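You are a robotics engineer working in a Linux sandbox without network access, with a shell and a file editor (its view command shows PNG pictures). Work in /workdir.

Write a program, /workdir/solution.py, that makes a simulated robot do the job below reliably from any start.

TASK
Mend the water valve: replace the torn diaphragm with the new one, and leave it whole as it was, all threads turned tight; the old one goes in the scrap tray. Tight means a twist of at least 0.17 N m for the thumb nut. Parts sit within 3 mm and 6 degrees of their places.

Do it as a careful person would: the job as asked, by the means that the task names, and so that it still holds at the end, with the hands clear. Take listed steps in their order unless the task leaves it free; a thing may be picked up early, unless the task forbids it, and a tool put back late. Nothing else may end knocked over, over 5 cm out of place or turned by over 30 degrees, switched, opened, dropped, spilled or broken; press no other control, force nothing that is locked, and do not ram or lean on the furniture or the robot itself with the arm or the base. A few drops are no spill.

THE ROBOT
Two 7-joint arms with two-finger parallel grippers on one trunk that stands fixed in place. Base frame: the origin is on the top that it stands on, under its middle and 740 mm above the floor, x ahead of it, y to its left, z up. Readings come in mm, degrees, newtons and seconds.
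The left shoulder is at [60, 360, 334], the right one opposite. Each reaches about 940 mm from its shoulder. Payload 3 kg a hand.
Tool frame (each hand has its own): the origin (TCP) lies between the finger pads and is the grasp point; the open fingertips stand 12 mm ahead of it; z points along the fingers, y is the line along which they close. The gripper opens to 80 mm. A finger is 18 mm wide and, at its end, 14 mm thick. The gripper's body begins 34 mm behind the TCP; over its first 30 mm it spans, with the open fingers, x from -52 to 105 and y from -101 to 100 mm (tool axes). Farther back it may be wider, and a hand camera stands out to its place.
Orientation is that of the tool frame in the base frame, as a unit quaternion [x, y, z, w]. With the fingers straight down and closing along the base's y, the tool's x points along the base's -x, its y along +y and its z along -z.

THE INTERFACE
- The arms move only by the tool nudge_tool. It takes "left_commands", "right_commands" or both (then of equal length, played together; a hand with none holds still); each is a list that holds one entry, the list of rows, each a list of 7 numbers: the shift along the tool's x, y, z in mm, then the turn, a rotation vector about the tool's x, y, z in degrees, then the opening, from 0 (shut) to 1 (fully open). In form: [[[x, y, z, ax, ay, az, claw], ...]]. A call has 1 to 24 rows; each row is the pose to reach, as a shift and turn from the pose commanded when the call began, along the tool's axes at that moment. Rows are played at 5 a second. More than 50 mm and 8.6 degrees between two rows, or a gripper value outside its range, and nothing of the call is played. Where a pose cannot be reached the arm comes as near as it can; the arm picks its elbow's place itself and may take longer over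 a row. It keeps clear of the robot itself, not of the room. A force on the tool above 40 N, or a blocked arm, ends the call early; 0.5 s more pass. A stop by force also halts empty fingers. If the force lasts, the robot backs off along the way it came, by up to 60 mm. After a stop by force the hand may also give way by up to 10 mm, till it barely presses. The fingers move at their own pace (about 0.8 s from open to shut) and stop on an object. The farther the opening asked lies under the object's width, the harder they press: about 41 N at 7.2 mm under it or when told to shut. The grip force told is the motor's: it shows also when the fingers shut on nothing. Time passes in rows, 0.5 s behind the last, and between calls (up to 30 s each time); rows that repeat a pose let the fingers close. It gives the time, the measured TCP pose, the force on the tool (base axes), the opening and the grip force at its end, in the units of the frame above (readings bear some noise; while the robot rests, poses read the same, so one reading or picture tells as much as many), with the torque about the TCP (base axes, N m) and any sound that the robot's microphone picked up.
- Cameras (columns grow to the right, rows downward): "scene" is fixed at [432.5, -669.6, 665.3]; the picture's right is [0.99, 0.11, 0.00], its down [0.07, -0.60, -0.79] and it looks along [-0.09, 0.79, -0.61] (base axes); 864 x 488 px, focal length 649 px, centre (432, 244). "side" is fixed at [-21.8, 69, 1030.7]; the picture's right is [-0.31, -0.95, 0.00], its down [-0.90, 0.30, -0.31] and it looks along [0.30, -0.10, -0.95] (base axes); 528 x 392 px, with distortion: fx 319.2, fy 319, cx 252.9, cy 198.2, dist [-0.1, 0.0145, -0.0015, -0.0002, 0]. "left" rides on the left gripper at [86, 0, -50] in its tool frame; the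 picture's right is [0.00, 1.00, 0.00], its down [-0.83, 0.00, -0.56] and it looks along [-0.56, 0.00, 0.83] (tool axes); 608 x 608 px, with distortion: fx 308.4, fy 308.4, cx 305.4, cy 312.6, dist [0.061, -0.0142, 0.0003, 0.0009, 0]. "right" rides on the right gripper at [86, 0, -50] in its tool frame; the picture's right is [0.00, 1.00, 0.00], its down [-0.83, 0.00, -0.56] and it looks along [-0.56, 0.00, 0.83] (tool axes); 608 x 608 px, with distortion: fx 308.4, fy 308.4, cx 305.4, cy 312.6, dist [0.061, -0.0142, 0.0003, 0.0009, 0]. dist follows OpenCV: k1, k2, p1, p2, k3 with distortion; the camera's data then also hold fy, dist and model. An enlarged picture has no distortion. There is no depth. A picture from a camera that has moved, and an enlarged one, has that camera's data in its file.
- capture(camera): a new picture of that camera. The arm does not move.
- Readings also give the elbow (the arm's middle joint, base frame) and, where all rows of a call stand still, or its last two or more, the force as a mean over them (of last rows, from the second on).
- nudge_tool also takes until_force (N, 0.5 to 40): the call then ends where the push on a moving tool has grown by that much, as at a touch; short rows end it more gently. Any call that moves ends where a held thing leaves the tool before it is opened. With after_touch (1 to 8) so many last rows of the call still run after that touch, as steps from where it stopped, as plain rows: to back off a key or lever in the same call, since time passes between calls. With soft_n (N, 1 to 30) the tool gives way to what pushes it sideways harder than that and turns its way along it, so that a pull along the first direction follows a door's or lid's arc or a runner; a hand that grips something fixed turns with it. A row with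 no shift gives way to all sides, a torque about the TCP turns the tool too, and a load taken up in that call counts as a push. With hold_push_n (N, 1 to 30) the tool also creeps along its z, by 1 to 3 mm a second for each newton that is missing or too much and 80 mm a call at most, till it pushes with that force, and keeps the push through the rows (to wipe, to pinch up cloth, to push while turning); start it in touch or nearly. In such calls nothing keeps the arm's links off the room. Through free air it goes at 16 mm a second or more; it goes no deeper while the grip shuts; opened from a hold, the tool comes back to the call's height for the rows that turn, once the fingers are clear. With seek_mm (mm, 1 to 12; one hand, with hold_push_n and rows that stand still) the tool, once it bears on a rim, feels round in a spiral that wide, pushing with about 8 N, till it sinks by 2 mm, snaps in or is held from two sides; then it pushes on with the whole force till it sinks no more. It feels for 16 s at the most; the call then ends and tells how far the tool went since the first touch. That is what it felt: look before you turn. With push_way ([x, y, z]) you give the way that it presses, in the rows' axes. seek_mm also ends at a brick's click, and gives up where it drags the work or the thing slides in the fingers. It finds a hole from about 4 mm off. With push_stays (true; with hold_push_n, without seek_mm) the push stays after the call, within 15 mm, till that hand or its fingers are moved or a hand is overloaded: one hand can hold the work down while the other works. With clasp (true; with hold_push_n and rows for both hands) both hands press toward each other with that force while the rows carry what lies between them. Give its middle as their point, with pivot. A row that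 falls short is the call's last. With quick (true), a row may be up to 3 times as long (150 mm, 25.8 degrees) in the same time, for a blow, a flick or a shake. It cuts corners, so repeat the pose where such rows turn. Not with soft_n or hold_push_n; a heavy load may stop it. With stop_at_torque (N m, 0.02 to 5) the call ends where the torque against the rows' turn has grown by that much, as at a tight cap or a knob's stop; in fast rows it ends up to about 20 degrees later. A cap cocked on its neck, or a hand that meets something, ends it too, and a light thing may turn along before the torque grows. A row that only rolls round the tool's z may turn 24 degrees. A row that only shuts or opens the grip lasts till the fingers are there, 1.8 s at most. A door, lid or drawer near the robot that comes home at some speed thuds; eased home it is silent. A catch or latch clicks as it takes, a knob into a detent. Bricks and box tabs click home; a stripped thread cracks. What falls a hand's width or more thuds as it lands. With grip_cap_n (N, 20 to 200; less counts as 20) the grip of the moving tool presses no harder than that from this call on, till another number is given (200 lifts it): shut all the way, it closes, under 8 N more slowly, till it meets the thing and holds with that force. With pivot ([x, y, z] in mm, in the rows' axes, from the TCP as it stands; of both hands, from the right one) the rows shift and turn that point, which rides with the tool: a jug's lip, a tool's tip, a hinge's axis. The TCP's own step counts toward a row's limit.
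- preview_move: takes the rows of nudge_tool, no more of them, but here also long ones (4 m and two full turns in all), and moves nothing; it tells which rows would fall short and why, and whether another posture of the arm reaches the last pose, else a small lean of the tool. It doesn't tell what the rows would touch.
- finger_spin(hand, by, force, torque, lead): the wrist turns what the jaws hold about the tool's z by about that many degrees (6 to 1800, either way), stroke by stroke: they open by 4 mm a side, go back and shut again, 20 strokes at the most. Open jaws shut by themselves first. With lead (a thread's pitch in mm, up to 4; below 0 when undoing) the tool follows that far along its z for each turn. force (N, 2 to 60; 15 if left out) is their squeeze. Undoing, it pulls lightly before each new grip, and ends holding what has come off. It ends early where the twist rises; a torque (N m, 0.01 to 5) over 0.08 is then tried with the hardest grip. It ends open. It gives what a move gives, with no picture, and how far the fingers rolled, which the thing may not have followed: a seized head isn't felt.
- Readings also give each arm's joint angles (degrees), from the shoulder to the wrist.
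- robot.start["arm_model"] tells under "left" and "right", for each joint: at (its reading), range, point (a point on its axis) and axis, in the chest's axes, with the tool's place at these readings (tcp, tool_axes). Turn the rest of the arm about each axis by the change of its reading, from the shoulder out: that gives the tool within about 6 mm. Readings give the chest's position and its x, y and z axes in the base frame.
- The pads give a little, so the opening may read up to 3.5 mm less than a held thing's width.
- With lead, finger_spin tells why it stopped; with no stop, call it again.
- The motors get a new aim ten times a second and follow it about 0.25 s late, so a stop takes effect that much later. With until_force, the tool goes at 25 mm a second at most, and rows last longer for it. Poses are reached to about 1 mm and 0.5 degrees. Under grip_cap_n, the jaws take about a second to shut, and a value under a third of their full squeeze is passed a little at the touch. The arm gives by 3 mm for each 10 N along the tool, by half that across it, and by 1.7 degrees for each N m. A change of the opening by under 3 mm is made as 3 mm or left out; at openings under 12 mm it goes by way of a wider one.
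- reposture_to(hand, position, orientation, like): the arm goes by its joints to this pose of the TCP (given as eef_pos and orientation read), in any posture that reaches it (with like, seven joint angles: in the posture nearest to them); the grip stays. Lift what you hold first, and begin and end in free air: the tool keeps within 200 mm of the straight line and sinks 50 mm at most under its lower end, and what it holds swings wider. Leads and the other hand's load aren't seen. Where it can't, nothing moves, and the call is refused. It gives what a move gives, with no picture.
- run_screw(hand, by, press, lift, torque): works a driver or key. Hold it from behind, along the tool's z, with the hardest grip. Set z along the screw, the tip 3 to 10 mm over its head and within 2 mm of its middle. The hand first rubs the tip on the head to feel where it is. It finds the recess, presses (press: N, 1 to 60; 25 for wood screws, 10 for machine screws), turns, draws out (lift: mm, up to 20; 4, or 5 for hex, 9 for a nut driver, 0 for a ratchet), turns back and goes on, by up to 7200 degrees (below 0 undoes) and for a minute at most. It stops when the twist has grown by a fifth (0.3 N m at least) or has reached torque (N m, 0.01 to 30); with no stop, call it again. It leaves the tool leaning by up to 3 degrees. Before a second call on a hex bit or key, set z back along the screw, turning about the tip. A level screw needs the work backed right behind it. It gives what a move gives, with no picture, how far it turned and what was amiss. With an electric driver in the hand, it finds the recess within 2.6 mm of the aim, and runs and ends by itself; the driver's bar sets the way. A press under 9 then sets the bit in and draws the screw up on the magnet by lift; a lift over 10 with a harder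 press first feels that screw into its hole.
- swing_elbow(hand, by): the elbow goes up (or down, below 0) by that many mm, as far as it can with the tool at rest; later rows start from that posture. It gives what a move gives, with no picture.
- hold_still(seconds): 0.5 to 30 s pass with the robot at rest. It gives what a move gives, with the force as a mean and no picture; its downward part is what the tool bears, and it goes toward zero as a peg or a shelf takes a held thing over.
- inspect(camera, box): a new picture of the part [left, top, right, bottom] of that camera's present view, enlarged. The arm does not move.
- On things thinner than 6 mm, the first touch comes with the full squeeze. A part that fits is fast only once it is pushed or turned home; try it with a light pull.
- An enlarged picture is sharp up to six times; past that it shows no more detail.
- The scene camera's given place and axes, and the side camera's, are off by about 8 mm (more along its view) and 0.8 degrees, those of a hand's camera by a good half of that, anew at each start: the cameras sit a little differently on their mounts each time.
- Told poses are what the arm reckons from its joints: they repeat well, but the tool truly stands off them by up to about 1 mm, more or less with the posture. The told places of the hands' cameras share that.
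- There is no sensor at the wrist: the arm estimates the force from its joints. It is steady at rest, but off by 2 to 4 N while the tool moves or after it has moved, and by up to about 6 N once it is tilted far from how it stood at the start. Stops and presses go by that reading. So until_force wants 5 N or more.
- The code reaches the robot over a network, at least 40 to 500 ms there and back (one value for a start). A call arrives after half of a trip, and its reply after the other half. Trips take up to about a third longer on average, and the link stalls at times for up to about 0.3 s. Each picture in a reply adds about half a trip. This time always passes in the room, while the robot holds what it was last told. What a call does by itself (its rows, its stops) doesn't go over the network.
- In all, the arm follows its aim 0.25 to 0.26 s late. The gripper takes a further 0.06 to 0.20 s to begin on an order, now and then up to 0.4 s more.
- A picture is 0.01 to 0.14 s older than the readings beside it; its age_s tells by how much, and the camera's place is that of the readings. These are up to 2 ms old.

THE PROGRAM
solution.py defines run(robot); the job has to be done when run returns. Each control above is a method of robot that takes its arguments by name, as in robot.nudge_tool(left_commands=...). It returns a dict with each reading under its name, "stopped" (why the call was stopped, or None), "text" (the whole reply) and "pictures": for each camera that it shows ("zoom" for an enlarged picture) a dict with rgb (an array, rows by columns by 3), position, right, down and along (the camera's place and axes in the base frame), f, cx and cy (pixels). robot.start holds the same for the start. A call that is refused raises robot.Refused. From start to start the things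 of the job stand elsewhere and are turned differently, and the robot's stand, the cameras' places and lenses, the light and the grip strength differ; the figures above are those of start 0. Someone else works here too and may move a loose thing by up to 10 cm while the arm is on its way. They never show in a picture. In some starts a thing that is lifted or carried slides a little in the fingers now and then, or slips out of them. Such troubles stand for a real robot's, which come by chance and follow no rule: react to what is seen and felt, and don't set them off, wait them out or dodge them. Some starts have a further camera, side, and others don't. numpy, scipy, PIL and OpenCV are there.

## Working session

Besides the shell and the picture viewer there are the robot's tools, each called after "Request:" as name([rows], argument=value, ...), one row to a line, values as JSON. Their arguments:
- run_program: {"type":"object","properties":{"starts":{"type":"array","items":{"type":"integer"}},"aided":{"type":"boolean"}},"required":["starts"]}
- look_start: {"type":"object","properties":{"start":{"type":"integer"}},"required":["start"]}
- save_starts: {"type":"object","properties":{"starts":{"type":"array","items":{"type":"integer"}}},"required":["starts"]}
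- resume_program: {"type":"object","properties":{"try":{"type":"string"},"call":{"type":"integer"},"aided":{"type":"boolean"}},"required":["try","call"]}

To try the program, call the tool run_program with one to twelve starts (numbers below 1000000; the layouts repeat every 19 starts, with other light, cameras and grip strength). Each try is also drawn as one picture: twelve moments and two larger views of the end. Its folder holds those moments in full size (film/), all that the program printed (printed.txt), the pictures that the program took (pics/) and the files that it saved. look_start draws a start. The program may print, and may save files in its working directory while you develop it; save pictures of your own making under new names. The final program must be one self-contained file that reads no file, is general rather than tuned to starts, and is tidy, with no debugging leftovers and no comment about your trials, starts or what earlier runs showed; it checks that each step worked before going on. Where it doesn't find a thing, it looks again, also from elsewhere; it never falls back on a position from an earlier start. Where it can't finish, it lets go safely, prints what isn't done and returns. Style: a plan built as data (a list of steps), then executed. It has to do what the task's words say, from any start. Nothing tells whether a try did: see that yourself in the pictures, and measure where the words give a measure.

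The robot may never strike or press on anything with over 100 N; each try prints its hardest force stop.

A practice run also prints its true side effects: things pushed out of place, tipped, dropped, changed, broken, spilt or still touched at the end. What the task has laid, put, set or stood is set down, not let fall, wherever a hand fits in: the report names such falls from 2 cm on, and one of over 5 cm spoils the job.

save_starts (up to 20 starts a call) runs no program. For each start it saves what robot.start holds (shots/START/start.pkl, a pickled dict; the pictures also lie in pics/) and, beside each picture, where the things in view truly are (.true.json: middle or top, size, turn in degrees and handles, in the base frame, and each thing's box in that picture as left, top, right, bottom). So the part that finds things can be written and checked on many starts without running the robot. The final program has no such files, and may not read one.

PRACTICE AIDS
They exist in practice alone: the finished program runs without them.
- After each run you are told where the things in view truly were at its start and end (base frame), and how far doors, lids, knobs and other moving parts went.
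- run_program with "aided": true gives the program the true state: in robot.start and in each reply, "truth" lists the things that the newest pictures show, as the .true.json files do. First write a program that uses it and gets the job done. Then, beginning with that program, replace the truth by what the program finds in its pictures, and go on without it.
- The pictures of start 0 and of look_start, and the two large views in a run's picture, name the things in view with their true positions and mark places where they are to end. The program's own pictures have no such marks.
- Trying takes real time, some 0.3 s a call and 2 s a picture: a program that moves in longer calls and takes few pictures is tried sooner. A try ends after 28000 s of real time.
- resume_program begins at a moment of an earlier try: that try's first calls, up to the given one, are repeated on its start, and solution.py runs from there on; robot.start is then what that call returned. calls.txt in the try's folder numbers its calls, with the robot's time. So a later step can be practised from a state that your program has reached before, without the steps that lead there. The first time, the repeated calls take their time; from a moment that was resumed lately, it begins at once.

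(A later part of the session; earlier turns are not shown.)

```bash
cd /workdir && cat dev/lg; ls runs | tail -12; for s in 2 6 10 17; do echo "--- $s"; tail -n 14 runs/010_start$s/printed.txt | cut -c1-330 | grep -v '^ *$'; done
```

```text
#!/bin/bash
# brief log: dev/lg run [pattern]
grep -v '^ *last step' runs/$1/printed.txt | sed -E 's/ +(left|right) joints allow.*//; s/  +/ /g' | grep -E "${2:-.}" | cut -c1-${3:-200}
009_start1
009_start12
009_start13
009_start17
009_start4
009_start6
010_start10
010_start17
010_start2
010_start4
010_start5
010_start6
--- 2
   #133 t293.8 nudge r n1 [0.0, 0.0, 0.0, 0.0, 0.0, 0.0, 0.4]  -> [279.6, 52.9, 121.0] yaw -179.7 lean 0.7 w 33.7 g 0.1 F [-0.3, -1.4, -0.6] Tz 0.1 q [10, 15, 49, 142, -24, 30, -102]  right joints allow a turn about the tool's z of: [230.0, -130.0]
   #134 t294.8 nudge r n1 [0.1, 0.5, 9.5, -0.2, 0.1, 0.2, 0.4]  -> [278.9, 51.8, 111.7] yaw -179.5 lean 0.7 w 33.7 g 0.1 F [0.4, -1.8, -1.4] Tz 0.13 q [11, 16, 48, 142, -26, 29, -100]  right joints allow a turn about the tool's z of: [230.0, -130.0]
   #135 t298.0 nudge r n13 [0.9, -0.4, 30.2, -0.2, 0.2, 0.4, 0.4] {'until_force': 10} -> [280.1, 52.9, 81.4] yaw 179.9 lean 1.1 w 33.7 g 0.0 F [1.0, -2.5, -1.1] Tz 0.18 q [16, 22, 41, 141, -34, 28, -94]  right joints allow a turn about the tool's z of: [280.0, -130.0]
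   #136 t298.9 nudge r n1 [-0.4, 1.0, -0.1, 0.3, -0.0, -0.2, 0.4]  -> [279.7, 51.2, 81.5] yaw 179.9 lean 0.7 w 33.7 g 0.0 F [1.1, -2.2, -1.5] Tz 0.1 q [16, 22, 41, 141, -33, 27, -94]  right joints allow a turn about the tool's z of: [280.0, -130.0]
   #137 t299.7 nudge r n1 [-0.0, -0.7, 0.0, -0.2, 0.2, -0.2, 0.4]  -> [280.4, 52.1, 81.5] yaw -179.7 lean 1.2 w 33.7 g 0.0 F [0.4, -1.7, -2.4] Tz 0.12 q [16, 22, 41, 141, -34, 27, -94]  right joints allow a turn about the tool's z of: [280.0, -130.0]
   #138 t300.5 nudge r n1 [-0.7, 0.2, 0.0, 0.3, -0.4, 0.2, 0.4]  -> [279.1, 51.6, 82.1] yaw -179.7 lean 0.6 w 33.7 g 0.1 F [1.1, -1.3, -1.7] Tz 0.07 q [16, 22, 41, 142, -34, 26, -94]  right joints allow a turn about the tool's z of: [280.0, -130.0]
   #139 t301.4 nudge r n1 [0.6, -0.3, 0.6, -0.3, -0.2, 0.2, 0.4]  -> [280.1, 52.3, 80.9] yaw 179.8 lean 0.9 w 33.7 g 0.1 F [1.9, -0.7, -0.9] Tz 0.06 q [16, 22, 41, 141, -33, 27, -94]  right joints allow a turn about the tool's z of: [280.0, -130.0]
   #140 t302.6 nudge r n1 [0.0, 0.0, 0.0, 0.0, 0.0, 0.0, 0.0]  -> [280.0, 52.4, 80.9] yaw 179.8 lean 0.8 w 21.6 g 41.5 F [1.9, -0.6, -0.8] Tz 0.06 q [16, 22, 41, 141, -33, 27, -94]  right joints allow a turn about the tool's z of: [280.0, -130.0]
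   #141 t306.0 nudge r n14 [-0.2, 0.4, -34.0, 0.0, 0.0, -0.0, 0.0] {'until_force': 15} -> [279.6, 52.0, 115.0] yaw 179.8 lean 0.9 w 21.6 g 40.6 F [0.4, -1.4, -3.3] Tz 0.05 q [10, 16, 48, 142, -25, 30, -100]  right joints allow a turn about the tool's z of: [230.0, -130.0]
   #143 t308.4 nudge r n17 [-119.0, -33.0, 68.5, 1.0, 0.0, -0.1, 0.0]  -> [217.3, 71.4, 138.9] yaw 180.0 lean 3.0 w 0.0 g 31.7 F [1.6, -1.0, 0.0] Tz 0.1 q [10, 12, 58, 144, -14, 33, -101] stopped in row 7 (right hand): the held thing left the tool; right joints allow a turn about the tool's z of: [230.0, -140.0]
set aside cover: the cover slipped out of the fingers
Stopped: the cover was not found. Not done: set aside cover; set aside push plate; scrap torn diaphragm; fit new diaphragm; fit push plate; fit cover; fit first nut; tighten first nut; fit second nut; tighten second nut; clear hands.
END call 143 t 308.4 wall 622
--- 6
   #74 t163.3 nudge l n12 [0.0, 0.0, -0.7, 0.0, 0.0, -258.0, 0.2]  -> [279.8, -152.4, 87.4] yaw 14.6 lean 0.9 w 22.9 g 38.1 F [2.8, -1.8, 0.5] Tz -0.06 q [63, 25, 3, 125, -3, 31, 84]  left joints allow a turn about the tool's z of: [330.0, -70.0]
   #75 t166.6 nudge l n12 [0.0, 0.0, 0.0, 0.0, 0.0, 257.7, 0.4]  -> [279.6, -152.9, 87.1] yaw 116.2 lean 1.0 w 34.9 g 0.1 F [1.0, 1.0, -0.1] Tz 0.05 q [18, 38, 48, 122, -44, 41, -147]  left joints allow a turn about the tool's z of: [70.0, -330.0]
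   #76 t169.8 nudge l n12 [0.0, 0.0, -0.7, 0.0, 0.0, -258.0, 0.2]  -> [279.9, -152.4, 87.9] yaw 14.9 lean 1.2 w 22.8 g 44.1 F [4.6, 0.2, 0.6] Tz 0.03 q [64, 25, 3, 125, -4, 31, 84]  left joints allow a turn about the tool's z of: [330.0, -70.0]
   #77 t170.7 nudge l n1 [0.0, 0.0, 0.0, 0.0, 0.0, 0.0, 0.4]  -> [279.1, -153.3, 87.6] yaw 14.9 lean 1.5 w 34.8 g 0.1 F [1.9, 0.3, 0.6] Tz 0.01 q [64, 25, 3, 124, -3, 32, 84]  left joints allow a turn about the tool's z of: [330.0, -70.0]
   #78 t171.7 nudge l n1 [0.0, 0.0, 0.0, 0.0, 0.0, 0.0, 0.0]  -> [279.2, -153.3, 87.6] yaw 14.9 lean 1.5 w 22.8 g 45.1 F [1.9, 0.3, 0.7] Tz 0.01 q [64, 25, 3, 124, -3, 32, 84]  left joints allow a turn about the tool's z of: [330.0, -70.0]
   #79 t172.8 nudge l n3 [-0.0, 0.1, -5.0, 0.0, 0.0, -0.0, 0.0] {'until_force': 8} -> [279.4, -152.6, 92.8] yaw 14.9 lean 1.5 w 22.8 g 45.2 F [0.8, 1.4, -0.9] Tz 0.0 q [64, 24, 3, 124, -3, 33, 84]  left joints allow a turn about the tool's z of: [330.0, -70.0]
  see#80 valve body*: [280.06 -99.42  47.19] [ 0.04 -0.2  -0.21] moved [0.08 0.33 0.33] sup 0.84 view 0.75 merit 0.84 (0.3s)
  see#81 first nut: [ 279.09 -152.14   63.05] [ 1.06  0.04 -0.53] moved [-0.45 -0.9   5.78] sup 0.85 view 0.88 merit 0.85 (0.2s)
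== STEP 6 set aside first nut call 81 t 172.8 wall 306
   #83 t175.4 nudge l n14 [45.2, -80.0, 48.9, 1.0, -0.8, 59.7, 0.0]  -> [274.1, -177.4, 106.2] yaw -1.3 lean 1.2 w 0.0 g 34.9 F [2.1, -0.4, 2.4] Tz 0.04 q [61, 25, 7, 120, -5, 36, 70] stopped in row 4 (left hand): the held thing left the tool;  left joints allow a turn about the tool's z of: [310.0, -80.0]
set aside first nut: the first nut slipped out of the fingers
Stopped: the first nut was not found. Not done: set aside first nut; unscrew second nut; set aside second nut; set aside cover; set aside push plate; scrap torn diaphragm; fit new diaphragm; fit push plate; fit cover; fit first nut; tighten first nut; fit second nut; tighten second nut; clear hands.
END call 83 t 175.4 wall 311
--- 10
   #410 t579.2 nudge r n1 [0.0, 0.0, 0.0, 0.0, 0.0, 0.0, 0.4]  -> [160.7, 36.4, 74.9] yaw -15.2 lean 0.4 w 31.6 g 0.1 F [-1.3, 0.2, 1.7] Tz 0.11 q [86, 11, -9, 154, 5, 16, 87]  right joints allow a turn about the tool's z of: [60.0, -350.0]
   #411 t580.4 nudge r n2 [0.1, -0.0, 10.0, -0.4, 0.2, -0.1, 0.4]  -> [160.5, 36.4, 64.9] yaw -14.6 lean 0.3 w 31.6 g 0.1 F [-1.2, 0.0, 0.9] Tz -0.13 q [85, 13, -8, 154, 6, 14, 86]  right joints allow a turn about the tool's z of: [70.0, -350.0]
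   #412 t583.7 nudge r n13 [-0.0, -0.2, 30.0, 0.2, 0.1, 0.4, 0.4] {'until_force': 10} -> [160.5, 35.9, 34.7] yaw -15.1 lean 0.2 w 31.6 g 0.1 F [-0.2, 1.2, -0.2] Tz 0.04 q [84, 18, -5, 152, 12, 10, 82]  right joints allow a turn about the tool's z of: [70.0, -350.0]
   #413 t584.7 nudge r n1 [-0.0, 0.5, -0.2, -0.1, -0.3, -0.0, 0.4]  -> [160.0, 37.0, 34.9] yaw -15.1 lean 0.3 w 31.6 g 0.0 F [-0.4, 1.0, -0.3] Tz 0.08 q [85, 19, -6, 152, 11, 9, 83]  right joints allow a turn about the tool's z of: [70.0, -350.0]
   #414 t585.6 nudge r n1 [-0.8, -0.5, 0.0, 0.1, 0.1, -0.0, 0.4]  -> [161.2, 35.9, 34.7] yaw -15.1 lean 0.3 w 31.6 g 0.0 F [-0.3, 0.4, -0.5] Tz 0.08 q [84, 19, -6, 152, 11, 9, 82]  right joints allow a turn about the tool's z of: [70.0, -350.0]
   #415 t586.7 nudge r n1 [0.7, 0.3, -0.2, 0.1, 0.1, -0.0, 0.4]  -> [160.8, 36.0, 34.5] yaw -15.1 lean 0.3 w 31.6 g 0.1 F [-0.9, 0.7, 0.0] Tz -0.02 q [84, 19, -6, 152, 12, 10, 82]  right joints allow a turn about the tool's z of: [70.0, -350.0]
   #416 t587.6 nudge r n1 [0.3, 0.3, -0.4, -0.3, -0.2, -0.0, 0.4]  -> [160.7, 37.2, 36.1] yaw -15.1 lean 0.3 w 31.6 g 0.0 F [-1.2, 0.8, 0.0] Tz 0.06 q [84, 18, -6, 152, 12, 10, 82]  right joints allow a turn about the tool's z of: [70.0, -350.0]
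   #417 t589.0 nudge r n1 [0.0, 0.0, 0.0, 0.0, 0.0, 0.0, 0.0]  -> [160.1, 36.8, 35.6] yaw -15.1 lean 0.3 w 20.1 g 43.5 F [-2.1, -0.2, 0.9] Tz -0.02 q [85, 18, -6, 152, 11, 9, 83]  right joints allow a turn about the tool's z of: [70.0, -350.0]
   #418 t590.7 nudge r n5 [-0.0, 0.0, -12.0, -0.0, 0.0, 0.0, 0.0] {'until_force': 15} -> [160.1, 36.5, 47.2] yaw -15.1 lean 0.3 w 20.1 g 44.3 F [0.4, 1.3, -1.3] Tz 0.09 q [86, 16, -8, 153, 10, 11, 84]  right joints allow a turn about the tool's z of: [70.0, -350.0]
   #420 t593.4 nudge r n16 [-124.4, -3.0, -77.7, 1.1, -0.1, -0.1, 0.0]  -> [175.9, 36.8, 138.8] yaw -15.1 lean 0.3 w 0.0 g 34.3 F [-2.7, 1.2, 1.0] Tz 0.02 q [87, -1, -14, 154, 0, 27, 88] stopped in row 7 (right hand): the held thing left the tool; right joints allow a turn about the tool's z of: [30.0, -290.0]
fit cover: the cover slipped out of the fingers
Stopped: the cover was not found. Not done: fit cover; fit first nut; tighten first nut; fit second nut; tighten second nut; clear hands.
END call 420 t 593.4 wall 1010
--- 17
   #140 t286.9 nudge l n1 [0.0, 0.0, 0.0, 0.0, 0.0, 0.0, 0.4]  -> [280.2, -47.7, 121.6] yaw 1.0 lean 0.8 w 33.6 g 0.1 F [-1.4, 1.5, -0.1] Tz -0.07 q [59, 8, 2, 145, 0, 26, 62]  left joints allow a turn about the tool's z of: [280.0, -60.0]
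   #141 t287.8 nudge l n2 [0.5, 0.1, 10.1, 0.1, -0.1, 0.1, 0.4]  -> [280.3, -47.7, 111.9] yaw 1.1 lean 1.5 w 33.6 g 0.1 F [-1.3, 0.8, 0.3] Tz 0.02 q [59, 10, 3, 146, 1, 23, 62]  left joints allow a turn about the tool's z of: [310.0, -60.0]
   #142 t291.0 nudge l n13 [0.6, 0.3, 30.4, -0.6, 0.0, 0.2, 0.4] {'until_force': 10} -> [279.8, -47.8, 81.4] yaw 0.6 lean 0.8 w 33.6 g 0.3 F [-1.0, -0.1, 0.8] Tz 0.05 q [59, 15, 2, 145, -1, 20, 63]  left joints allow a turn about the tool's z of: [310.0, -100.0]
   #143 t291.7 nudge l n1 [0.1, -0.4, -0.1, 0.1, 0.1, -0.4, 0.4]  -> [278.9, -48.7, 81.3] yaw 1.1 lean 0.8 w 33.6 g 0.1 F [-0.3, 1.2, 0.5] Tz -0.11 q [59, 15, 2, 144, -1, 20, 63]  left joints allow a turn about the tool's z of: [310.0, -100.0]
   #144 t292.5 nudge l n1 [-0.8, 0.5, -0.2, 0.1, 0.1, 0.2, 0.4]  -> [280.4, -48.4, 81.1] yaw 1.1 lean 0.8 w 33.6 g 0.1 F [-1.6, 0.6, 0.4] Tz 0.02 q [59, 15, 2, 144, -1, 20, 63]  left joints allow a turn about the tool's z of: [310.0, -100.0]
   #145 t293.2 nudge l n1 [0.7, 0.2, -0.4, 0.1, 0.1, 0.2, 0.4]  -> [279.4, -47.6, 82.1] yaw 0.7 lean 1.2 w 33.6 g 0.0 F [-0.2, -0.1, -0.5] Tz -0.04 q [59, 15, 3, 145, 0, 20, 62]  left joints allow a turn about the tool's z of: [310.0, -100.0]
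   #146 t294.0 nudge l n1 [-0.3, -0.6, 0.7, -0.2, -0.2, -0.3, 0.4]  -> [279.5, -48.4, 81.0] yaw 1.1 lean 0.7 w 33.6 g 0.0 F [0.5, 0.9, -0.3] Tz -0.07 q [59, 15, 2, 144, -1, 20, 63]  left joints allow a turn about the tool's z of: [310.0, -100.0]
   #147 t295.2 nudge l n1 [0.0, 0.0, 0.0, 0.0, 0.0, 0.0, 0.0]  -> [279.7, -48.5, 81.1] yaw 1.1 lean 0.8 w 21.3 g 45.4 F [-0.2, 0.7, 0.7] Tz 0.04 q [59, 15, 2, 144, -1, 20, 63]  left joints allow a turn about the tool's z of: [310.0, -100.0]
   #148 t298.5 nudge l n14 [0.0, -0.5, -34.0, 0.0, 0.0, 0.0, 0.0] {'until_force': 15} -> [279.7, -47.8, 114.9] yaw 1.1 lean 0.8 w 21.3 g 44.8 F [0.3, 0.6, -2.4] Tz -0.06 q [59, 10, 3, 145, 0, 25, 63]  left joints allow a turn about the tool's z of: [310.0, -60.0]
   #150 t301.9 nudge l n16 [121.1, -69.1, 69.0, -0.9, -0.1, -0.0, 0.0]  -> [159.8, -120.7, 112.8] yaw 0.9 lean 0.0 w 0.0 g 35.2 F [-1.3, 1.0, -0.3] Tz -0.03 q [68, 14, 9, 139, -5, 28, 83] stopped in row 13 (left hand): the held thing left the tool; left joints allow a turn about the tool's z of: [330.0, -40.0] heard: thud
set aside cover: the cover slipped out of the fingers
Stopped: the cover was not found. Not done: set aside cover; set aside push plate; scrap torn diaphragm; fit new diaphragm; fit push plate; fit cover; fit first nut; tighten first nut; fit second nut; tighten second nut; clear hands.
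END call 150 t 301.9 wall 566
```

```bash
cd /workdir && grep -E '^== STEP|^[a-z]|^END' runs/010_start5/printed.txt | cut -c1-150; grep -E '^== STEP|^[a-z]|^END' runs/010_start4/printed.txt | cut -c1-150; cat dev/lib.py; cat dev/sub.py
```

```text
== STEP 0 clear hands call 0 t 0 wall 0
== STEP 1 find valve call 4 t 11.0 wall 9
== STEP 2 calibrate left call 8 t 18.3 wall 30
== STEP 3 calibrate right call 20 t 44.3 wall 63
== STEP 4 survey leaflet call 39 t 85.9 wall 116
== STEP 5 unscrew first nut call 46 t 101.8 wall 138
== STEP 6 set aside first nut call 79 t 196.9 wall 336
== STEP 7 unscrew second nut call 86 t 213.8 wall 372
== STEP 8 set aside second nut call 122 t 309.4 wall 598
== STEP 9 set aside cover call 220 t 381.9 wall 849
== STEP 10 set aside push plate call 241 t 426.8 wall 915
== STEP 11 scrap torn diaphragm call 289 t 487.0 wall 1021
== STEP 12 fit new diaphragm call 314 t 540.1 wall 1078
== STEP 13 fit push plate call 410 t 635.2 wall 1211
== STEP 14 fit cover call 442 t 688.5 wall 1286
== STEP 15 fit first nut call 472 t 738.4 wall 1356
== STEP 16 tighten first nut call 497 t 778.0 wall 1412
== STEP 17 fit second nut call 535 t 887.0 wall 1604
== STEP 18 tighten second nut call 573 t 954.6 wall 1686
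== STEP 19 clear hands call 607 t 1044.2 wall 1868
END call 616 t 1065.8 wall 1883
== STEP 0 clear hands call 0 t 0 wall 0
== STEP 1 find valve call 4 t 10.4 wall 10
== STEP 2 calibrate left call 8 t 17.4 wall 30
== STEP 3 calibrate right call 20 t 40.6 wall 59
== STEP 4 survey leaflet call 39 t 79.3 wall 107
== STEP 5 unscrew first nut call 46 t 94.7 wall 130
== STEP 6 set aside first nut call 78 t 184.6 wall 318
== STEP 7 unscrew second nut call 85 t 198.8 wall 344
== STEP 8 set aside second nut call 121 t 291.3 wall 551
== STEP 9 set aside cover call 131 t 309.8 wall 593
== STEP 10 set aside push plate call 151 t 345.4 wall 642
== STEP 11 scrap torn diaphragm call 172 t 380.0 wall 686
== STEP 12 fit new diaphragm call 197 t 429.0 wall 742
== STEP 13 fit push plate call 227 t 477.2 wall 807
== STEP 14 fit cover call 257 t 513.4 wall 863
== STEP 15 fit first nut call 294 t 561.5 wall 956
== STEP 16 tighten first nut call 322 t 595.7 wall 1010
== STEP 17 fit second nut call 352 t 677.4 wall 1197
== STEP 18 tighten second nut call 383 t 715.6 wall 1253
== STEP 19 clear hands call 417 t 806.8 wall 1443
END call 426 t 825.2 wall 1457
import glob,pickle,time,json,sys
from PIL import Image
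exec(''.join(open(f).read() for f in sorted(glob.glob('/workdir/src/*.py'))))
np.set_printoptions(precision=2,suppress=True,linewidth=200)
def overlay(f,view,at,size=None):
    im=np.clip(view.image,0,255).astype(np.uint8).copy()
    px=max(2,.4*view.scale(at[:3,3]))
    P,n,g,s,c=f.match(view,at,px)
    for p,ok in zip(view.project(P)[0],(s>0)&(abs(g)<px/2)): cv2.circle(im,tuple(np.round(p*16).astype(int).tolist()),18,(0,255,0) if ok else (255,0,255),-1,cv2.LINE_AA,4)
    return im if size is None else cv2.resize(im,(size,size),interpolation=cv2.INTER_AREA)
def save(ims,cols=3,name='/workdir/dev/a.png'):
    ims=list(ims)
    while len(ims)%cols: ims.append(ims[0]*0)
    Image.fromarray(np.vstack([np.hstack(ims[i:i+cols]) for i in range(0,len(ims),cols)])).save(name)
def ps(T): return f"{T[:3,3]} {turn_of(T)}"
def sh(tag,s): print(tag,ps(s.pose),'sup %.2f view %.2f'%(s.support,s.in_view))
def load(run,n):
    """view n of a run, and the things as they were believed then"""
    e=[e for e in pickle.load(open(f'/workdir/runs/{run}/views.pkl','rb'))]
    fs=[f for f in sorted(glob.glob(f'/workdir/runs/{run}/pics/*.png')) if '/000_' not in f][-len(e):]
    i=[x['n'] for x in e].index(n); e=e[i]; p=json.load(open(fs[i][:-3]+'json')); p['rgb']=np.array(Image.open(fs[i]).convert('RGB'))
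    v=View(p,e['mount'],e['white'],[Thing('f',fingers(e['width'])+[HAND_BODY],pose=e['pose'])]); v.e=e; v.file=fs[i]
    T={t.name:t for t in [valve_body(),valve_frame(),leaflet(),scrap_tray(),valve_cover(),thumb_nut("first nut",-52),thumb_nut("second nut",52),push_plate(),diaphragm("torn diaphragm","grey",True),diaphragm("new diaphragm","red",False)]}
    for k,t in T.items(): t.pose,t.sure,t.seated=e['things'][k]
    T['robot']=robot_body([(60,360,334),(60,-360,334)]); T['robot'].sure=True
    return v,T
def rest(T,th): return [t for t in T.values() if t.sure and t not in th.members]
def valve(T): return Group([T['valve body']]+[t for t in T.values() if getattr(t,'seated',0)])
def sub(p,*pairs):
    p='/workdir/src/'+p; s=open(p).read()
    for a,b in zip(pairs[::2],pairs[1::2]):
        assert a in s,a
        s=s.replace(a,b)
    open(p,'w').write(s)
def cut(p,a,b,new):
    p='/workdir/src/'+p; s=open(p).read(); i=s.index(a); j=s.index(b,i) if b else len(s)
    open(p,'w').write(s[:i]+new+s[j:])
```

```bash
cd /workdir && dev/lg 010_start4 '#(3(4[3-9]|5[0-2])|4(0[8-9]|1[0-7])) ' 215; echo; dev/lg 010_start5 '#(5(2[6-9]|3[0-5])|59[89]|60[0-7]) ' 215; echo; dev/lg 010_start5 '#(12[2-5]|21[0-9]) ' 260
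```

```text
 #343 t654.3 nudge r n12 [0.0, 0.0, 0.7, 0.0, 0.0, 258.0, 0.2] -> [280.6, 47.6, 82.3] yaw -22.7 lean 1.2 w 22.7 g 41.1 F [-0.9, 1.5, 1.3] Tz -0.12 q [59, 15, 3, 145, 0, 20, 84]
 #344 t655.5 nudge r n1 [0.0, 0.0, 0.0, 0.0, 0.0, 0.0, 0.4] -> [280.6, 47.6, 82.3] yaw -22.7 lean 1.2 w 34.6 g 0.0 F [0.3, 1.2, 1.5] Tz -0.09 q [59, 15, 3, 145, 0, 20, 84]
 #345 t658.6 nudge r n12 [0.0, 0.0, 0.0, 0.0, 0.0, -257.8, 0.4] -> [280.5, 47.1, 82.0] yaw -124.5 lean 1.3 w 34.6 g 0.0 F [-0.1, -0.6, 1.1] Tz 0.09 q [8, 24, 48, 142, -40, 26, -146]
 #346 t665.4 nudge r n24 [0.0, 0.0, 0.5, 0.0, 0.0, 184.0, 0.2] {'stop_at_torque': 0.28} -> [280.6, 47.6, 81.4] yaw 51.2 lean 1.2 w 23.0 g 36.3 F [0.5, -1.3, 0.6] Tz 0.04 q [44, 16, 16, 145, -10, 20, 17]
 #347 t668.4 nudge r n10 [0.0, 0.0, 0.0, 0.0, 0.0, -191.2, 0.4] -> [280.6, 48.1, 81.9] yaw -117.1 lean 1.2 w 35.3 g 0.1 F [-0.1, 0.2, -0.3] Tz 0.07 q [6, 25, 49, 142, -42, 27, -152]
 #348 t674.8 nudge r n24 [0.0, 0.0, 0.5, 0.0, 0.0, 184.0, 0.2] {'stop_at_torque': 0.28} -> [280.3, 47.5, 81.0] yaw 60.1 lean 1.2 w 22.7 g 41.0 F [0.9, 0.9, 1.3] Tz -0.2 q [42, 16, 17, 145, -11, 20, 9] stopped in row
 #349 t676.0 nudge r n1 [0.0, 0.0, 0.0, 0.0, 0.0, 0.0, 0.4] -> [280.3, 47.6, 81.0] yaw 60.7 lean 1.2 w 33.5 g 0.0 F [0.5, 0.6, 1.7] Tz 0.01 q [42, 16, 18, 145, -12, 20, 9]
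 #350 t677.4 nudge r n3 [0.0, 0.0, -40.0, 0.0, 0.0, 0.0, 0.4] -> [280.3, 46.7, 121.2] yaw 60.7 lean 1.4 w 33.5 g 0.1 F [0.6, 0.6, -0.3] Tz -0.11 q [39, 9, 21, 146, -6, 25, 4]
 see#351 valve body*: [280.08 100.37 46.86] [1.04 0.01 0.02] moved [-0.14 0.21 0.03] sup 0.69 view 0.79 merit 0.69 (0.4s)
 see#352 first nut: [279.11 46.2 54.89] [ 1.5 -0.12 29.99] moved [-0.78 -2.08 -2.92] sup 0.59 view 1.00 merit 0.59 (0.3s)
 #408 t782.1 nudge r n12 [0.0, 0.0, 0.7, 0.0, 0.0, 258.0, 0.2] -> [280.6, 150.8, 83.2] yaw -14.2 lean 1.8 w 23.0 g 35.7 F [3.1, 1.1, 0.1] Tz -0.07 q [57, 25, 9, 127, -6, 27, 84]
 #409 t783.2 nudge r n1 [0.0, 0.0, 0.0, 0.0, 0.0, 0.0, 0.4] -> [279.3, 150.8, 84.2] yaw -14.1 lean 1.9 w 34.9 g 0.0 F [-0.2, 0.9, -1.4] Tz -0.09 q [57, 25, 9, 127, -6, 27, 84]
 #410 t786.4 nudge r n12 [0.0, 0.0, 0.0, 0.0, 0.0, -258.4, 0.4] -> [279.8, 151.2, 84.0] yaw -115.1 lean 1.7 w 34.9 g 0.0 F [-2.2, -0.6, 0.5] Tz 0.04 q [12, 42, 54, 123, -52, 41, -144]
 #411 t794.2 nudge r n24 [0.0, 0.0, 0.5, 0.0, 0.0, 184.0, 0.2] {'stop_at_torque': 0.28} -> [279.7, 151.0, 83.5] yaw 60.2 lean 1.7 w 23.0 g 33.7 F [-1.7, 1.0, 0.1] Tz -0.09 q [42, 27, 23, 126, -20, 29, 20]
 #412 t797.2 nudge r n10 [0.0, 0.0, 0.0, 0.0, 0.0, -193.5, 0.4] -> [279.6, 150.9, 83.2] yaw -105.5 lean 1.7 w 34.9 g 0.0 F [-0.9, 0.5, -1.5] Tz -0.08 q [10, 43, 55, 123, -54, 42, -153]
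 #413 t804.2 nudge r n24 [0.0, 0.0, 0.5, 0.0, 0.0, 184.0, 0.2] {'stop_at_torque': 0.28} -> [280.0, 151.3, 82.9] yaw 76.2 lean 1.4 w 22.7 g 41.2 F [-0.6, 0.0, 0.8] Tz 0.15 q [40, 28, 25, 126, -22, 29, 5] stopped in r
 #414 t805.4 nudge r n1 [0.0, 0.0, 0.0, 0.0, 0.0, 0.0, 0.4] -> [279.9, 151.3, 82.9] yaw 76.2 lean 1.4 w 33.5 g 0.0 F [-1.0, 0.2, 0.6] Tz 0.06 q [40, 28, 25, 126, -22, 29, 6]
 #415 t806.8 nudge r n3 [0.0, 0.0, -40.0, 0.0, 0.0, 0.0, 0.4] -> [280.4, 149.5, 123.0] yaw 76.2 lean 1.5 w 33.5 g 0.0 F [0.1, 0.4, -0.1] Tz -0.04 q [37, 22, 28, 127, -18, 33, 2]
 see#416 valve body*: [279.97 100.29 46.58] [ 1.2 -0.07 -0.04] moved [-0.47 0.28 0.08] sup 0.66 view 0.91 merit 0.66 (0.5s)
 see#417 second nut: [279.89 150.17 56.26] [ 1.12 -1.38 134.71] moved [ 0.13 -1.82 -3.34] sup 0.49 view 1.00 merit 0.49 (0.3s)

 #526 t861.4 nudge l n12 [0.0, 0.0, 0.0, 0.0, 0.0, -257.0, 0.4] -> [231.0, -3.6, 82.8] yaw 3.2 lean 1.3 w 34.8 g 0.0 F [-2.1, -0.6, -0.3] Tz 0.0 q [60, 8, 4, 155, -2, 18, 69]
 #527 t867.5 nudge l n24 [0.0, 0.0, 0.5, 0.0, 0.0, 184.0, 0.2] {'stop_at_torque': 0.28} -> [230.1, -3.4, 82.4] yaw 178.7 lean 1.4 w 22.9 g 30.7 F [-3.1, -0.2, 0.3] Tz 0.1 q [33, 10, 29, 154, -15, 19, -106]
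 #528 t870.7 nudge l n10 [0.0, 0.0, 0.0, 0.0, 0.0, -189.9, 0.4] -> [231.0, -3.2, 82.0] yaw 9.4 lean 1.1 w 35.1 g 0.0 F [-0.7, 1.3, 1.6] Tz -0.07 q [65, 8, 0, 155, 0, 18, 74]
 #529 t879.0 nudge l n24 [0.0, 0.0, 0.5, 0.0, 0.0, 184.0, 0.2] {'stop_at_torque': 0.28} -> [230.5, -3.5, 81.6] yaw -174.6 lean 1.4 w 22.6 g 36.4 F [0.6, 1.0, -1.7] Tz 0.15 q [37, 10, 25, 154, -13, 19, -100]
 #530 t882.1 nudge l n9 [0.0, 0.0, 0.0, 0.0, 0.0, -184.1, 0.4] -> [230.7, -3.5, 81.6] yaw 9.3 lean 1.0 w 34.8 g 0.1 F [-1.5, -0.5, -0.3] Tz -0.07 q [63, 8, 2, 155, -1, 18, 74]
 #531 t884.2 nudge l n24 [0.0, 0.0, 0.5, 0.0, 0.0, 184.0, 0.2] {'stop_at_torque': 0.28} -> [230.8, -3.5, 81.7] yaw -4.8 lean 1.2 w 22.6 g 29.9 F [-0.1, 1.6, -0.2] Tz -0.1 q [61, 8, 4, 155, -2, 18, 62] stopped in row
 #532 t885.5 nudge l n1 [0.0, 0.0, 0.0, 0.0, 0.0, 0.0, 0.4] -> [230.8, -3.5, 81.6] yaw -4.8 lean 1.2 w 33.7 g 0.0 F [0.0, 1.7, -0.7] Tz -0.09 q [61, 8, 4, 155, -2, 18, 62]
 #533 t887.0 nudge l n3 [0.0, 0.0, -40.0, 0.0, 0.0, 0.0, 0.4] -> [231.3, -4.2, 121.5] yaw -4.8 lean 1.1 w 33.7 g 0.0 F [-0.5, 1.8, -1.9] Tz -0.21 q [60, 1, 5, 155, -1, 25, 60]
 see#534 valve body*: [231.67 47.44 46.48] [ 1.04 0.02 -0.92] moved [ 0.51 -1.72 -0.13] sup 0.62 view 1.00 merit 0.62 (0.3s)
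 see#535 first nut: [229.1 -2.85 53.39] [ 0.79 0.45 -30.77] moved [-1.32 1.96 -4.01] sup 0.67 view 1.00 merit 0.67 (0.2s)
 #598 t1023.4 nudge r n12 [0.0, 0.0, 0.7, 0.0, 0.0, 258.0, 0.2] -> [230.4, 100.5, 83.6] yaw -12.6 lean 1.4 w 23.3 g 31.6 F [-8.2, 1.8, 0.6] Tz -0.1 q [61, 18, 8, 140, -4, 22, 84]
 #599 t1027.3 nudge r n12 [0.0, 0.0, 0.0, 0.0, 0.0, -258.2, 0.4] -> [231.1, 99.8, 83.6] yaw -113.5 lean 1.3 w 35.1 g 0.0 F [-2.6, 1.1, -2.0] Tz -0.02 q [10, 32, 54, 136, -49, 33, -144]
 #600 t1031.2 nudge r n12 [0.0, 0.0, 0.7, 0.0, 0.0, 258.0, 0.2] -> [230.4, 100.3, 82.7] yaw -12.1 lean 1.3 w 22.6 g 36.4 F [-5.6, 2.2, -0.1] Tz 0.01 q [60, 18, 9, 140, -5, 22, 85]
 #601 t1032.5 nudge r n1 [0.0, 0.0, 0.0, 0.0, 0.0, 0.0, 0.4] -> [230.8, 100.1, 82.6] yaw -12.2 lean 1.3 w 34.8 g 0.0 F [-2.0, 0.9, -0.1] Tz 0.03 q [60, 18, 9, 140, -5, 22, 85]
 #602 t1036.0 nudge r n13 [0.0, 0.0, 0.0, 0.0, 0.0, -258.8, 0.4] -> [230.8, 99.9, 82.8] yaw -112.8 lean 1.2 w 34.8 g 0.1 F [-3.5, 2.2, 0.4] Tz -0.01 q [11, 32, 54, 136, -49, 33, -144]
 #603 t1041.3 nudge r n24 [0.0, 0.0, 0.5, 0.0, 0.0, 184.0, 0.2] {'stop_at_torque': 0.28} -> [230.9, 99.8, 82.3] yaw 122.1 lean 1.1 w 22.6 g 30.5 F [-1.0, 2.0, -0.2] Tz -0.2 q [33, 22, 32, 138, -26, 25, -34] stopped 
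 #604 t1042.7 nudge r n1 [0.0, 0.0, 0.0, 0.0, 0.0, 0.0, 0.4] -> [230.9, 99.8, 82.3] yaw 122.3 lean 1.1 w 33.7 g 0.1 F [-0.2, 2.4, -0.6] Tz -0.01 q [33, 22, 32, 138, -26, 25, -34]
 #605 t1044.2 nudge r n3 [-0.0, 0.0, -40.0, -0.0, 0.0, -0.0, 0.4] -> [231.4, 98.2, 122.8] yaw 122.3 lean 1.1 w 33.7 g 0.0 F [-1.3, 1.9, -1.4] Tz 0.0 q [28, 15, 39, 140, -18, 29, -40]
 see#606 valve body*: [230.95 46.97 46.38] [ 1.01 0.02 -0.1 ] moved [-0.45 -0.2 0.55] sup 0.55 view 0.90 merit 0.55 (0.4s)
 see#607 second nut: [231.61 98.08 57.03] [ 1.29 -0.72 119.38] moved [ 1.71 -2.29 -2.8 ] sup 0.46 view 1.00 merit 0.46 (0.2s)

 see#122 second nut: [229.96 102.28 61.94] [-0.67 0.12 0.3 ] moved [0. 0.11 6.27] sup 0.75 view 0.89 merit 0.75 (0.2s)
 #123 preview right hand would fall short: row 5, 6, 7, 8, 9, 10, 11, 12, 13 (row 5: the arm would meet the other arm; short by 10.0 mm and 5.0 degrees; another posture of the arm reaches the last pose)
 #124 preview right hand would fall short: row 5, 6, 7, 8, 9, 10, 11, 12, 13 (row 5: the arm would meet the other arm; short by 13.0 mm and 8.0 degrees; another posture of the arm reaches the last pose)
 #125 preview right hand would fall short: row 7, 8, 9, 10, 11, 12, 13, 14, 15, 16, 17, 18, 19, 20 (row 7: the arm would meet the other arm; short by 4.0 mm and 7.0 degrees; another posture of the arm reaches the last pose)
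 #210 preview right hand would fall short: row 3, 4, 12, 13 (row 3: the arm would meet the other arm; short by 24.0 mm and 8.0 degrees; no clear posture reaches the last pose from here; it does with the tool turned by [12.0, -9.0, 0.0] degrees about the base a
 #211 preview right hand would fall short: row 16, 17 (row 16: the arm would meet the other arm; short by 21.0 mm and 17.0 degrees; no clear posture reaches the last pose from here; it does with the tool turned by [12.0, 9.0, 0.0] degrees about the base axes)
 #212 preview right hand would fall short: row 15, 16 (row 15: the arm would meet the other arm; short by 21.0 mm and 15.0 degrees; another posture of the arm reaches the last pose)
 #214 t367.6 nudge r n24 [64.4, 125.7, -216.5, 16.8, 11.0, 99.2, 0.0] -> [368.3, 80.2, 310.9] yaw 133.3 lean 17.1 w 22.9 g 37.1 F [-2.4, 1.4, 0.8] Tz -0.07 q [-81, 10, 137, 136, -11, 35, -70]
 #215 t373.3 nudge r n24 [227.6, 84.2, -21.9, 3.5, 24.7, 168.2, 0.0] -> [460.0, -144.9, 290.6] yaw -37.2 lean 0.6 w 22.9 g 37.1 F [-0.6, 2.2, 0.1] Tz 0.05 q [-111, 17, 140, 139, -13, 55, 75]
 #216 t376.9 nudge r n13 [-2.5, -0.2, 247.4, -0.1, -0.2, 0.1, 0.0] -> [460.9, -143.7, 43.0] yaw -37.2 lean 0.5 w 22.9 g 37.5 F [-1.7, 0.9, 0.6] Tz 0.01 q [-111, -26, 147, 142, 44, 21, 34]
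 #217 t379.2 nudge r n8 [-0.2, -1.1, 19.8, 0.1, 0.0, 0.1, 0.0] {'until_force': 6} -> [461.1, -144.3, 31.3] yaw -37.2 lean 0.5 w 22.9 g 36.5 F [-2.2, 1.7, 1.2] Tz 0.04 q [-110, -29, 146, 140, 50, 21, 30] stopped in row 7 (right hand): the force on the tool chan
 #218 t380.4 nudge r n1 [0.0, 0.0, 0.0, 0.0, 0.0, 0.0, 0.4] -> [461.1, -144.2, 31.3] yaw -37.2 lean 0.5 w 34.0 g 0.0 F [-2.0, 2.1, 0.7] Tz 0.04 q [-110, -29, 146, 140, 50, 21, 30]
 #219 t381.9 nudge r n3 [0.0, -0.0, -40.0, -0.0, 0.0, 0.0, 0.4] -> [460.7, -144.1, 71.0] yaw -37.2 lean 0.5 w 34.0 g 0.0 F [-1.7, 2.5, 0.4] Tz -0.02 q [-102, -23, 137, 143, 41, 25, 36]
```

```bash
cd /workdir && ls runs/010_start2 runs/010_start2/film | head -60; tail -3 runs/010_start2/calls.txt | cut -c1-200; nproc; free -g | head -2
```

```text
runs/010_start2:
calls.txt
film
film.png
pics
printed.txt
solution.py
state0.pkl
state1.pkl
state2.pkl
state3.pkl
state4.pkl
state5.pkl
state6.pkl
state7.pkl
state8.pkl
state9.pkl
views.pkl

runs/010_start2/film:
00_0s.png
01_24s.png
02_45s.png
03_67s.png
04_88s.png
05_107s.png
06_128s.png
07_156s.png
08_188s.png
09_227s.png
10_272s.png
11_308s.png
141 306.0 s nudge_tool
142 306.6 s preview_move
143 308.4 s nudge_tool
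2
               total        used        free      shared  buff/cache   available
Mem:               3           0           3           0           0           3
```

```bash
cd /workdir && dev/lg 010_start5 '#(9[0-9]|10[0-9]|11[0-9]|12[01]) ' 400 | sed -E 's/nudge //; s/ g [0-9.]+ F [^]]*\]//' | cut -c1-170; grep -c preview runs/010_start5/calls.txt;  dev/lg 010_start5 'preview' 400 | sed -E 's/.*\(row [0-9]+: ([^;]*);.*/\1/' | sort | uniq -c
```

```text
 see#90 second nut: [229.95 102.67 51.47] [-0.88 -0.3 0.31] moved [ 0.22 0.06 -0.01] sup 0.89 view 1.00 merit 0.89 (0.2s)
 #91 t224.2 r n1 [0.0, 0.0, 0.0, 0.0, 0.0, 0.0, 0.4] -> [229.9, 102.4, 121.7] yaw 179.9 lean 0.0 w 33.7 Tz -0.07 q [-50, -24, 123, 137, 36, 35, -136]
 #92 t225.5 r n2 [-0.3, -1.2, 10.7, -0.9, 0.3, -0.4, 0.4] -> [228.9, 103.9, 110.4] yaw -179.7 lean 0.7 w 33.7 Tz -0.06 q [-52, -26, 125, 136, 38, 35, -137]
 #93 t228.8 r n12 [0.8, 0.4, 29.4, -0.2, 0.1, 0.0, 0.4] {'until_force': 10} -> [230.6, 102.8, 81.1] yaw -179.5 lean 1.2 w 33.7 Tz 0.05 q [-56, -30, 131, 135, 43, 33, -140
 #94 t229.9 r n1 [-0.8, -0.3, 0.1, 0.3, 0.2, 0.2, 0.4] -> [229.6, 103.4, 81.6] yaw -179.7 lean 1.1 w 33.7 Tz -0.07 q [-56, -30, 131, 135, 43, 32, -140]
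 #95 t231.0 r n1 [0.2, 0.3, 0.6, -0.1, -0.4, 0.0, 0.4] -> [229.8, 103.3, 81.5] yaw -179.7 lean 0.7 w 33.7 Tz -0.04 q [-56, -30, 131, 135, 43, 33, -141]
 #96 t232.1 r n1 [-0.0, 0.2, 0.5, -0.2, 0.3, 0.0, 0.4] -> [229.8, 103.5, 80.2] yaw -179.7 lean 1.3 w 33.7 Tz -0.03 q [-56, -30, 131, 135, 43, 33, -140]
 #97 t233.2 r n1 [0.0, 0.4, -0.8, 0.4, -0.0, 0.0, 0.4] -> [229.4, 102.3, 81.3] yaw -179.7 lean 0.9 w 33.7 Tz -0.07 q [-56, -30, 131, 135, 43, 32, -140]
 #98 t236.3 r n11 [0.0, 0.0, 0.0, 0.0, 0.0, 224.1, 0.4] -> [230.3, 102.7, 81.2] yaw -43.9 lean 1.1 w 33.7 Tz -0.04 q [-44, -41, 118, 133, 58, 42, 75]
 #99 t239.8 r n12 [0.0, 0.0, -0.7, 0.0, 0.0, -258.0, 0.2] -> [229.2, 102.7, 82.1] yaw -145.6 lean 0.6 w 22.6 Tz 0.11 q [-88, -20, 160, 138, 15, 25, -155]
 #100 t243.6 r n12 [0.0, 0.0, 0.0, 0.0, 0.0, 238.9, 0.4] -> [229.9, 102.5, 81.6] yaw -25.1 lean 0.8 w 34.8 Tz -0.03 q [-44, -41, 119, 133, 58, 42, 56]
 #101 t247.2 r n12 [0.0, 0.0, -0.7, 0.0, 0.0, -258.0, 0.2] -> [229.5, 102.9, 82.3] yaw -126.6 lean 0.6 w 22.6 Tz -0.09 q [-88, -20, 160, 138, 15, 25, -174]
 #102 t250.7 r n12 [0.0, 0.0, 0.0, 0.0, 0.0, 258.1, 0.4] -> [230.5, 102.7, 82.8] yaw -25.2 lean 0.8 w 34.8 Tz 0.0 q [-43, -42, 117, 133, 59, 43, 55]
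 #103 t254.4 r n12 [0.0, 0.0, -0.7, 0.0, 0.0, -258.0, 0.2] -> [229.5, 103.1, 83.7] yaw -126.5 lean 0.6 w 23.3 Tz -0.07 q [-86, -20, 158, 138, 16, 25, -175]
 #104 t258.1 r n13 [0.0, 0.0, 0.0, 0.0, 0.0, 258.8, 0.4] -> [229.4, 102.8, 83.2] yaw -25.9 lean 0.8 w 35.1 Tz 0.01 q [-44, -40, 118, 134, 58, 42, 57]
 #105 t261.6 r n12 [0.0, 0.0, -0.7, 0.0, 0.0, -258.0, 0.2] -> [229.6, 103.4, 84.0] yaw -127.4 lean 0.6 w 22.6 Tz -0.02 q [-86, -20, 159, 138, 15, 25, -173]
 #106 t265.4 r n12 [0.0, 0.0, 0.0, 0.0, 0.0, 257.4, 0.4] -> [229.5, 102.9, 84.2] yaw -25.7 lean 0.9 w 34.8 Tz 0.06 q [-43, -42, 117, 133, 59, 43, 56]
 #107 t269.2 r n12 [0.0, 0.0, -0.7, 0.0, 0.0, -258.0, 0.2] -> [229.6, 102.8, 85.0] yaw -126.8 lean 0.6 w 22.9 Tz 0.05 q [-85, -20, 157, 138, 17, 26, -175]
 #108 t272.9 r n13 [0.0, 0.0, 0.0, 0.0, 0.0, 259.1, 0.4] -> [230.2, 102.4, 84.8] yaw -26.6 lean 0.8 w 35.1 Tz -0.06 q [-44, -40, 118, 134, 58, 42, 58]
 #109 t276.4 r n12 [0.0, 0.0, -0.7, 0.0, 0.0, -258.0, 0.2] -> [229.4, 102.6, 85.6] yaw -127.6 lean 0.5 w 22.9 Tz 0.01 q [-87, -19, 159, 138, 15, 25, -173]
 #110 t280.0 r n12 [0.0, 0.0, 0.0, 0.0, 0.0, 257.2, 0.4] -> [230.1, 102.9, 85.9] yaw -25.8 lean 0.9 w 35.1 Tz 0.16 q [-43, -41, 118, 134, 58, 42, 57]
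 #111 t283.6 r n12 [0.0, 0.0, -0.7, 0.0, 0.0, -258.0, 0.2] -> [229.4, 102.8, 86.8] yaw -127.0 lean 0.7 w 22.6 Tz -0.06 q [-87, -19, 159, 138, 14, 26, -173]
 #112 t287.2 r n12 [0.0, 0.0, 0.0, 0.0, 0.0, 257.2, 0.4] -> [229.8, 102.9, 86.7] yaw -24.8 lean 0.9 w 34.8 Tz 0.07 q [-43, -41, 117, 133, 58, 43, 56]
 #113 t290.7 r n12 [0.0, 0.0, -0.7, 0.0, 0.0, -258.0, 0.2] -> [229.5, 103.0, 87.5] yaw -126.5 lean 0.5 w 23.3 Tz 0.0 q [-87, -19, 159, 138, 15, 26, -174]
 #114 t294.2 r n12 [0.0, 0.0, 0.0, 0.0, 0.0, 258.2, 0.4] -> [230.0, 103.2, 86.6] yaw -25.3 lean 0.7 w 35.1 Tz 0.0 q [-43, -41, 117, 133, 59, 43, 56]
 #115 t297.9 r n12 [0.0, 0.0, -0.7, 0.0, 0.0, -258.0, 0.2] -> [229.6, 102.4, 87.4] yaw -126.6 lean 0.7 w 22.6 Tz 0.02 q [-85, -19, 157, 138, 16, 26, -175]
 #116 t301.6 r n13 [0.0, 0.0, 0.0, 0.0, 0.0, 258.6, 0.4] -> [230.3, 102.9, 87.8] yaw -25.8 lean 1.1 w 34.8 Tz 0.02 q [-42, -42, 116, 133, 59, 44, 56]
 #117 t305.3 r n12 [0.0, 0.0, -0.7, 0.0, 0.0, -258.0, 0.2] -> [229.5, 102.8, 87.9] yaw -127.2 lean 0.7 w 22.9 Tz -0.01 q [-84, -19, 156, 138, 17, 26, -175]
 #118 t306.6 r n1 [0.0, 0.0, 0.0, 0.0, 0.0, 0.0, 0.4] -> [229.5, 102.7, 87.8] yaw -127.4 lean 0.7 w 35.1 Tz -0.01 q [-84, -19, 156, 138, 17, 26, -174]
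 #119 t307.9 r n1 [0.0, 0.0, 0.0, 0.0, 0.0, 0.0, 0.0] -> [229.5, 102.7, 88.9] yaw -127.4 lean 0.7 w 22.9 Tz -0.1 q [-84, -19, 156, 138, 17, 26, -174]
 #120 t309.4 r n3 [-0.0, 0.1, -5.0, 0.0, 0.0, -0.0, 0.0] {'until_force': 8} -> [229.5, 102.2, 93.1] yaw -127.4 lean 0.7 w 22.9 Tz -0.08 q [-80, -19, 153, 138, 18, 27, -17
 see#121 valve body*: [230.34 50.27 46.54] [-0.72 -0.1 0.43] moved [ 0.33 -0.26 0.22] sup 0.88 view 0.49 merit 0.88 (0.3s)
209
      5 joint 3, 7 at its end (1 is at the shoulder)
    171 the arm would meet the other arm
```

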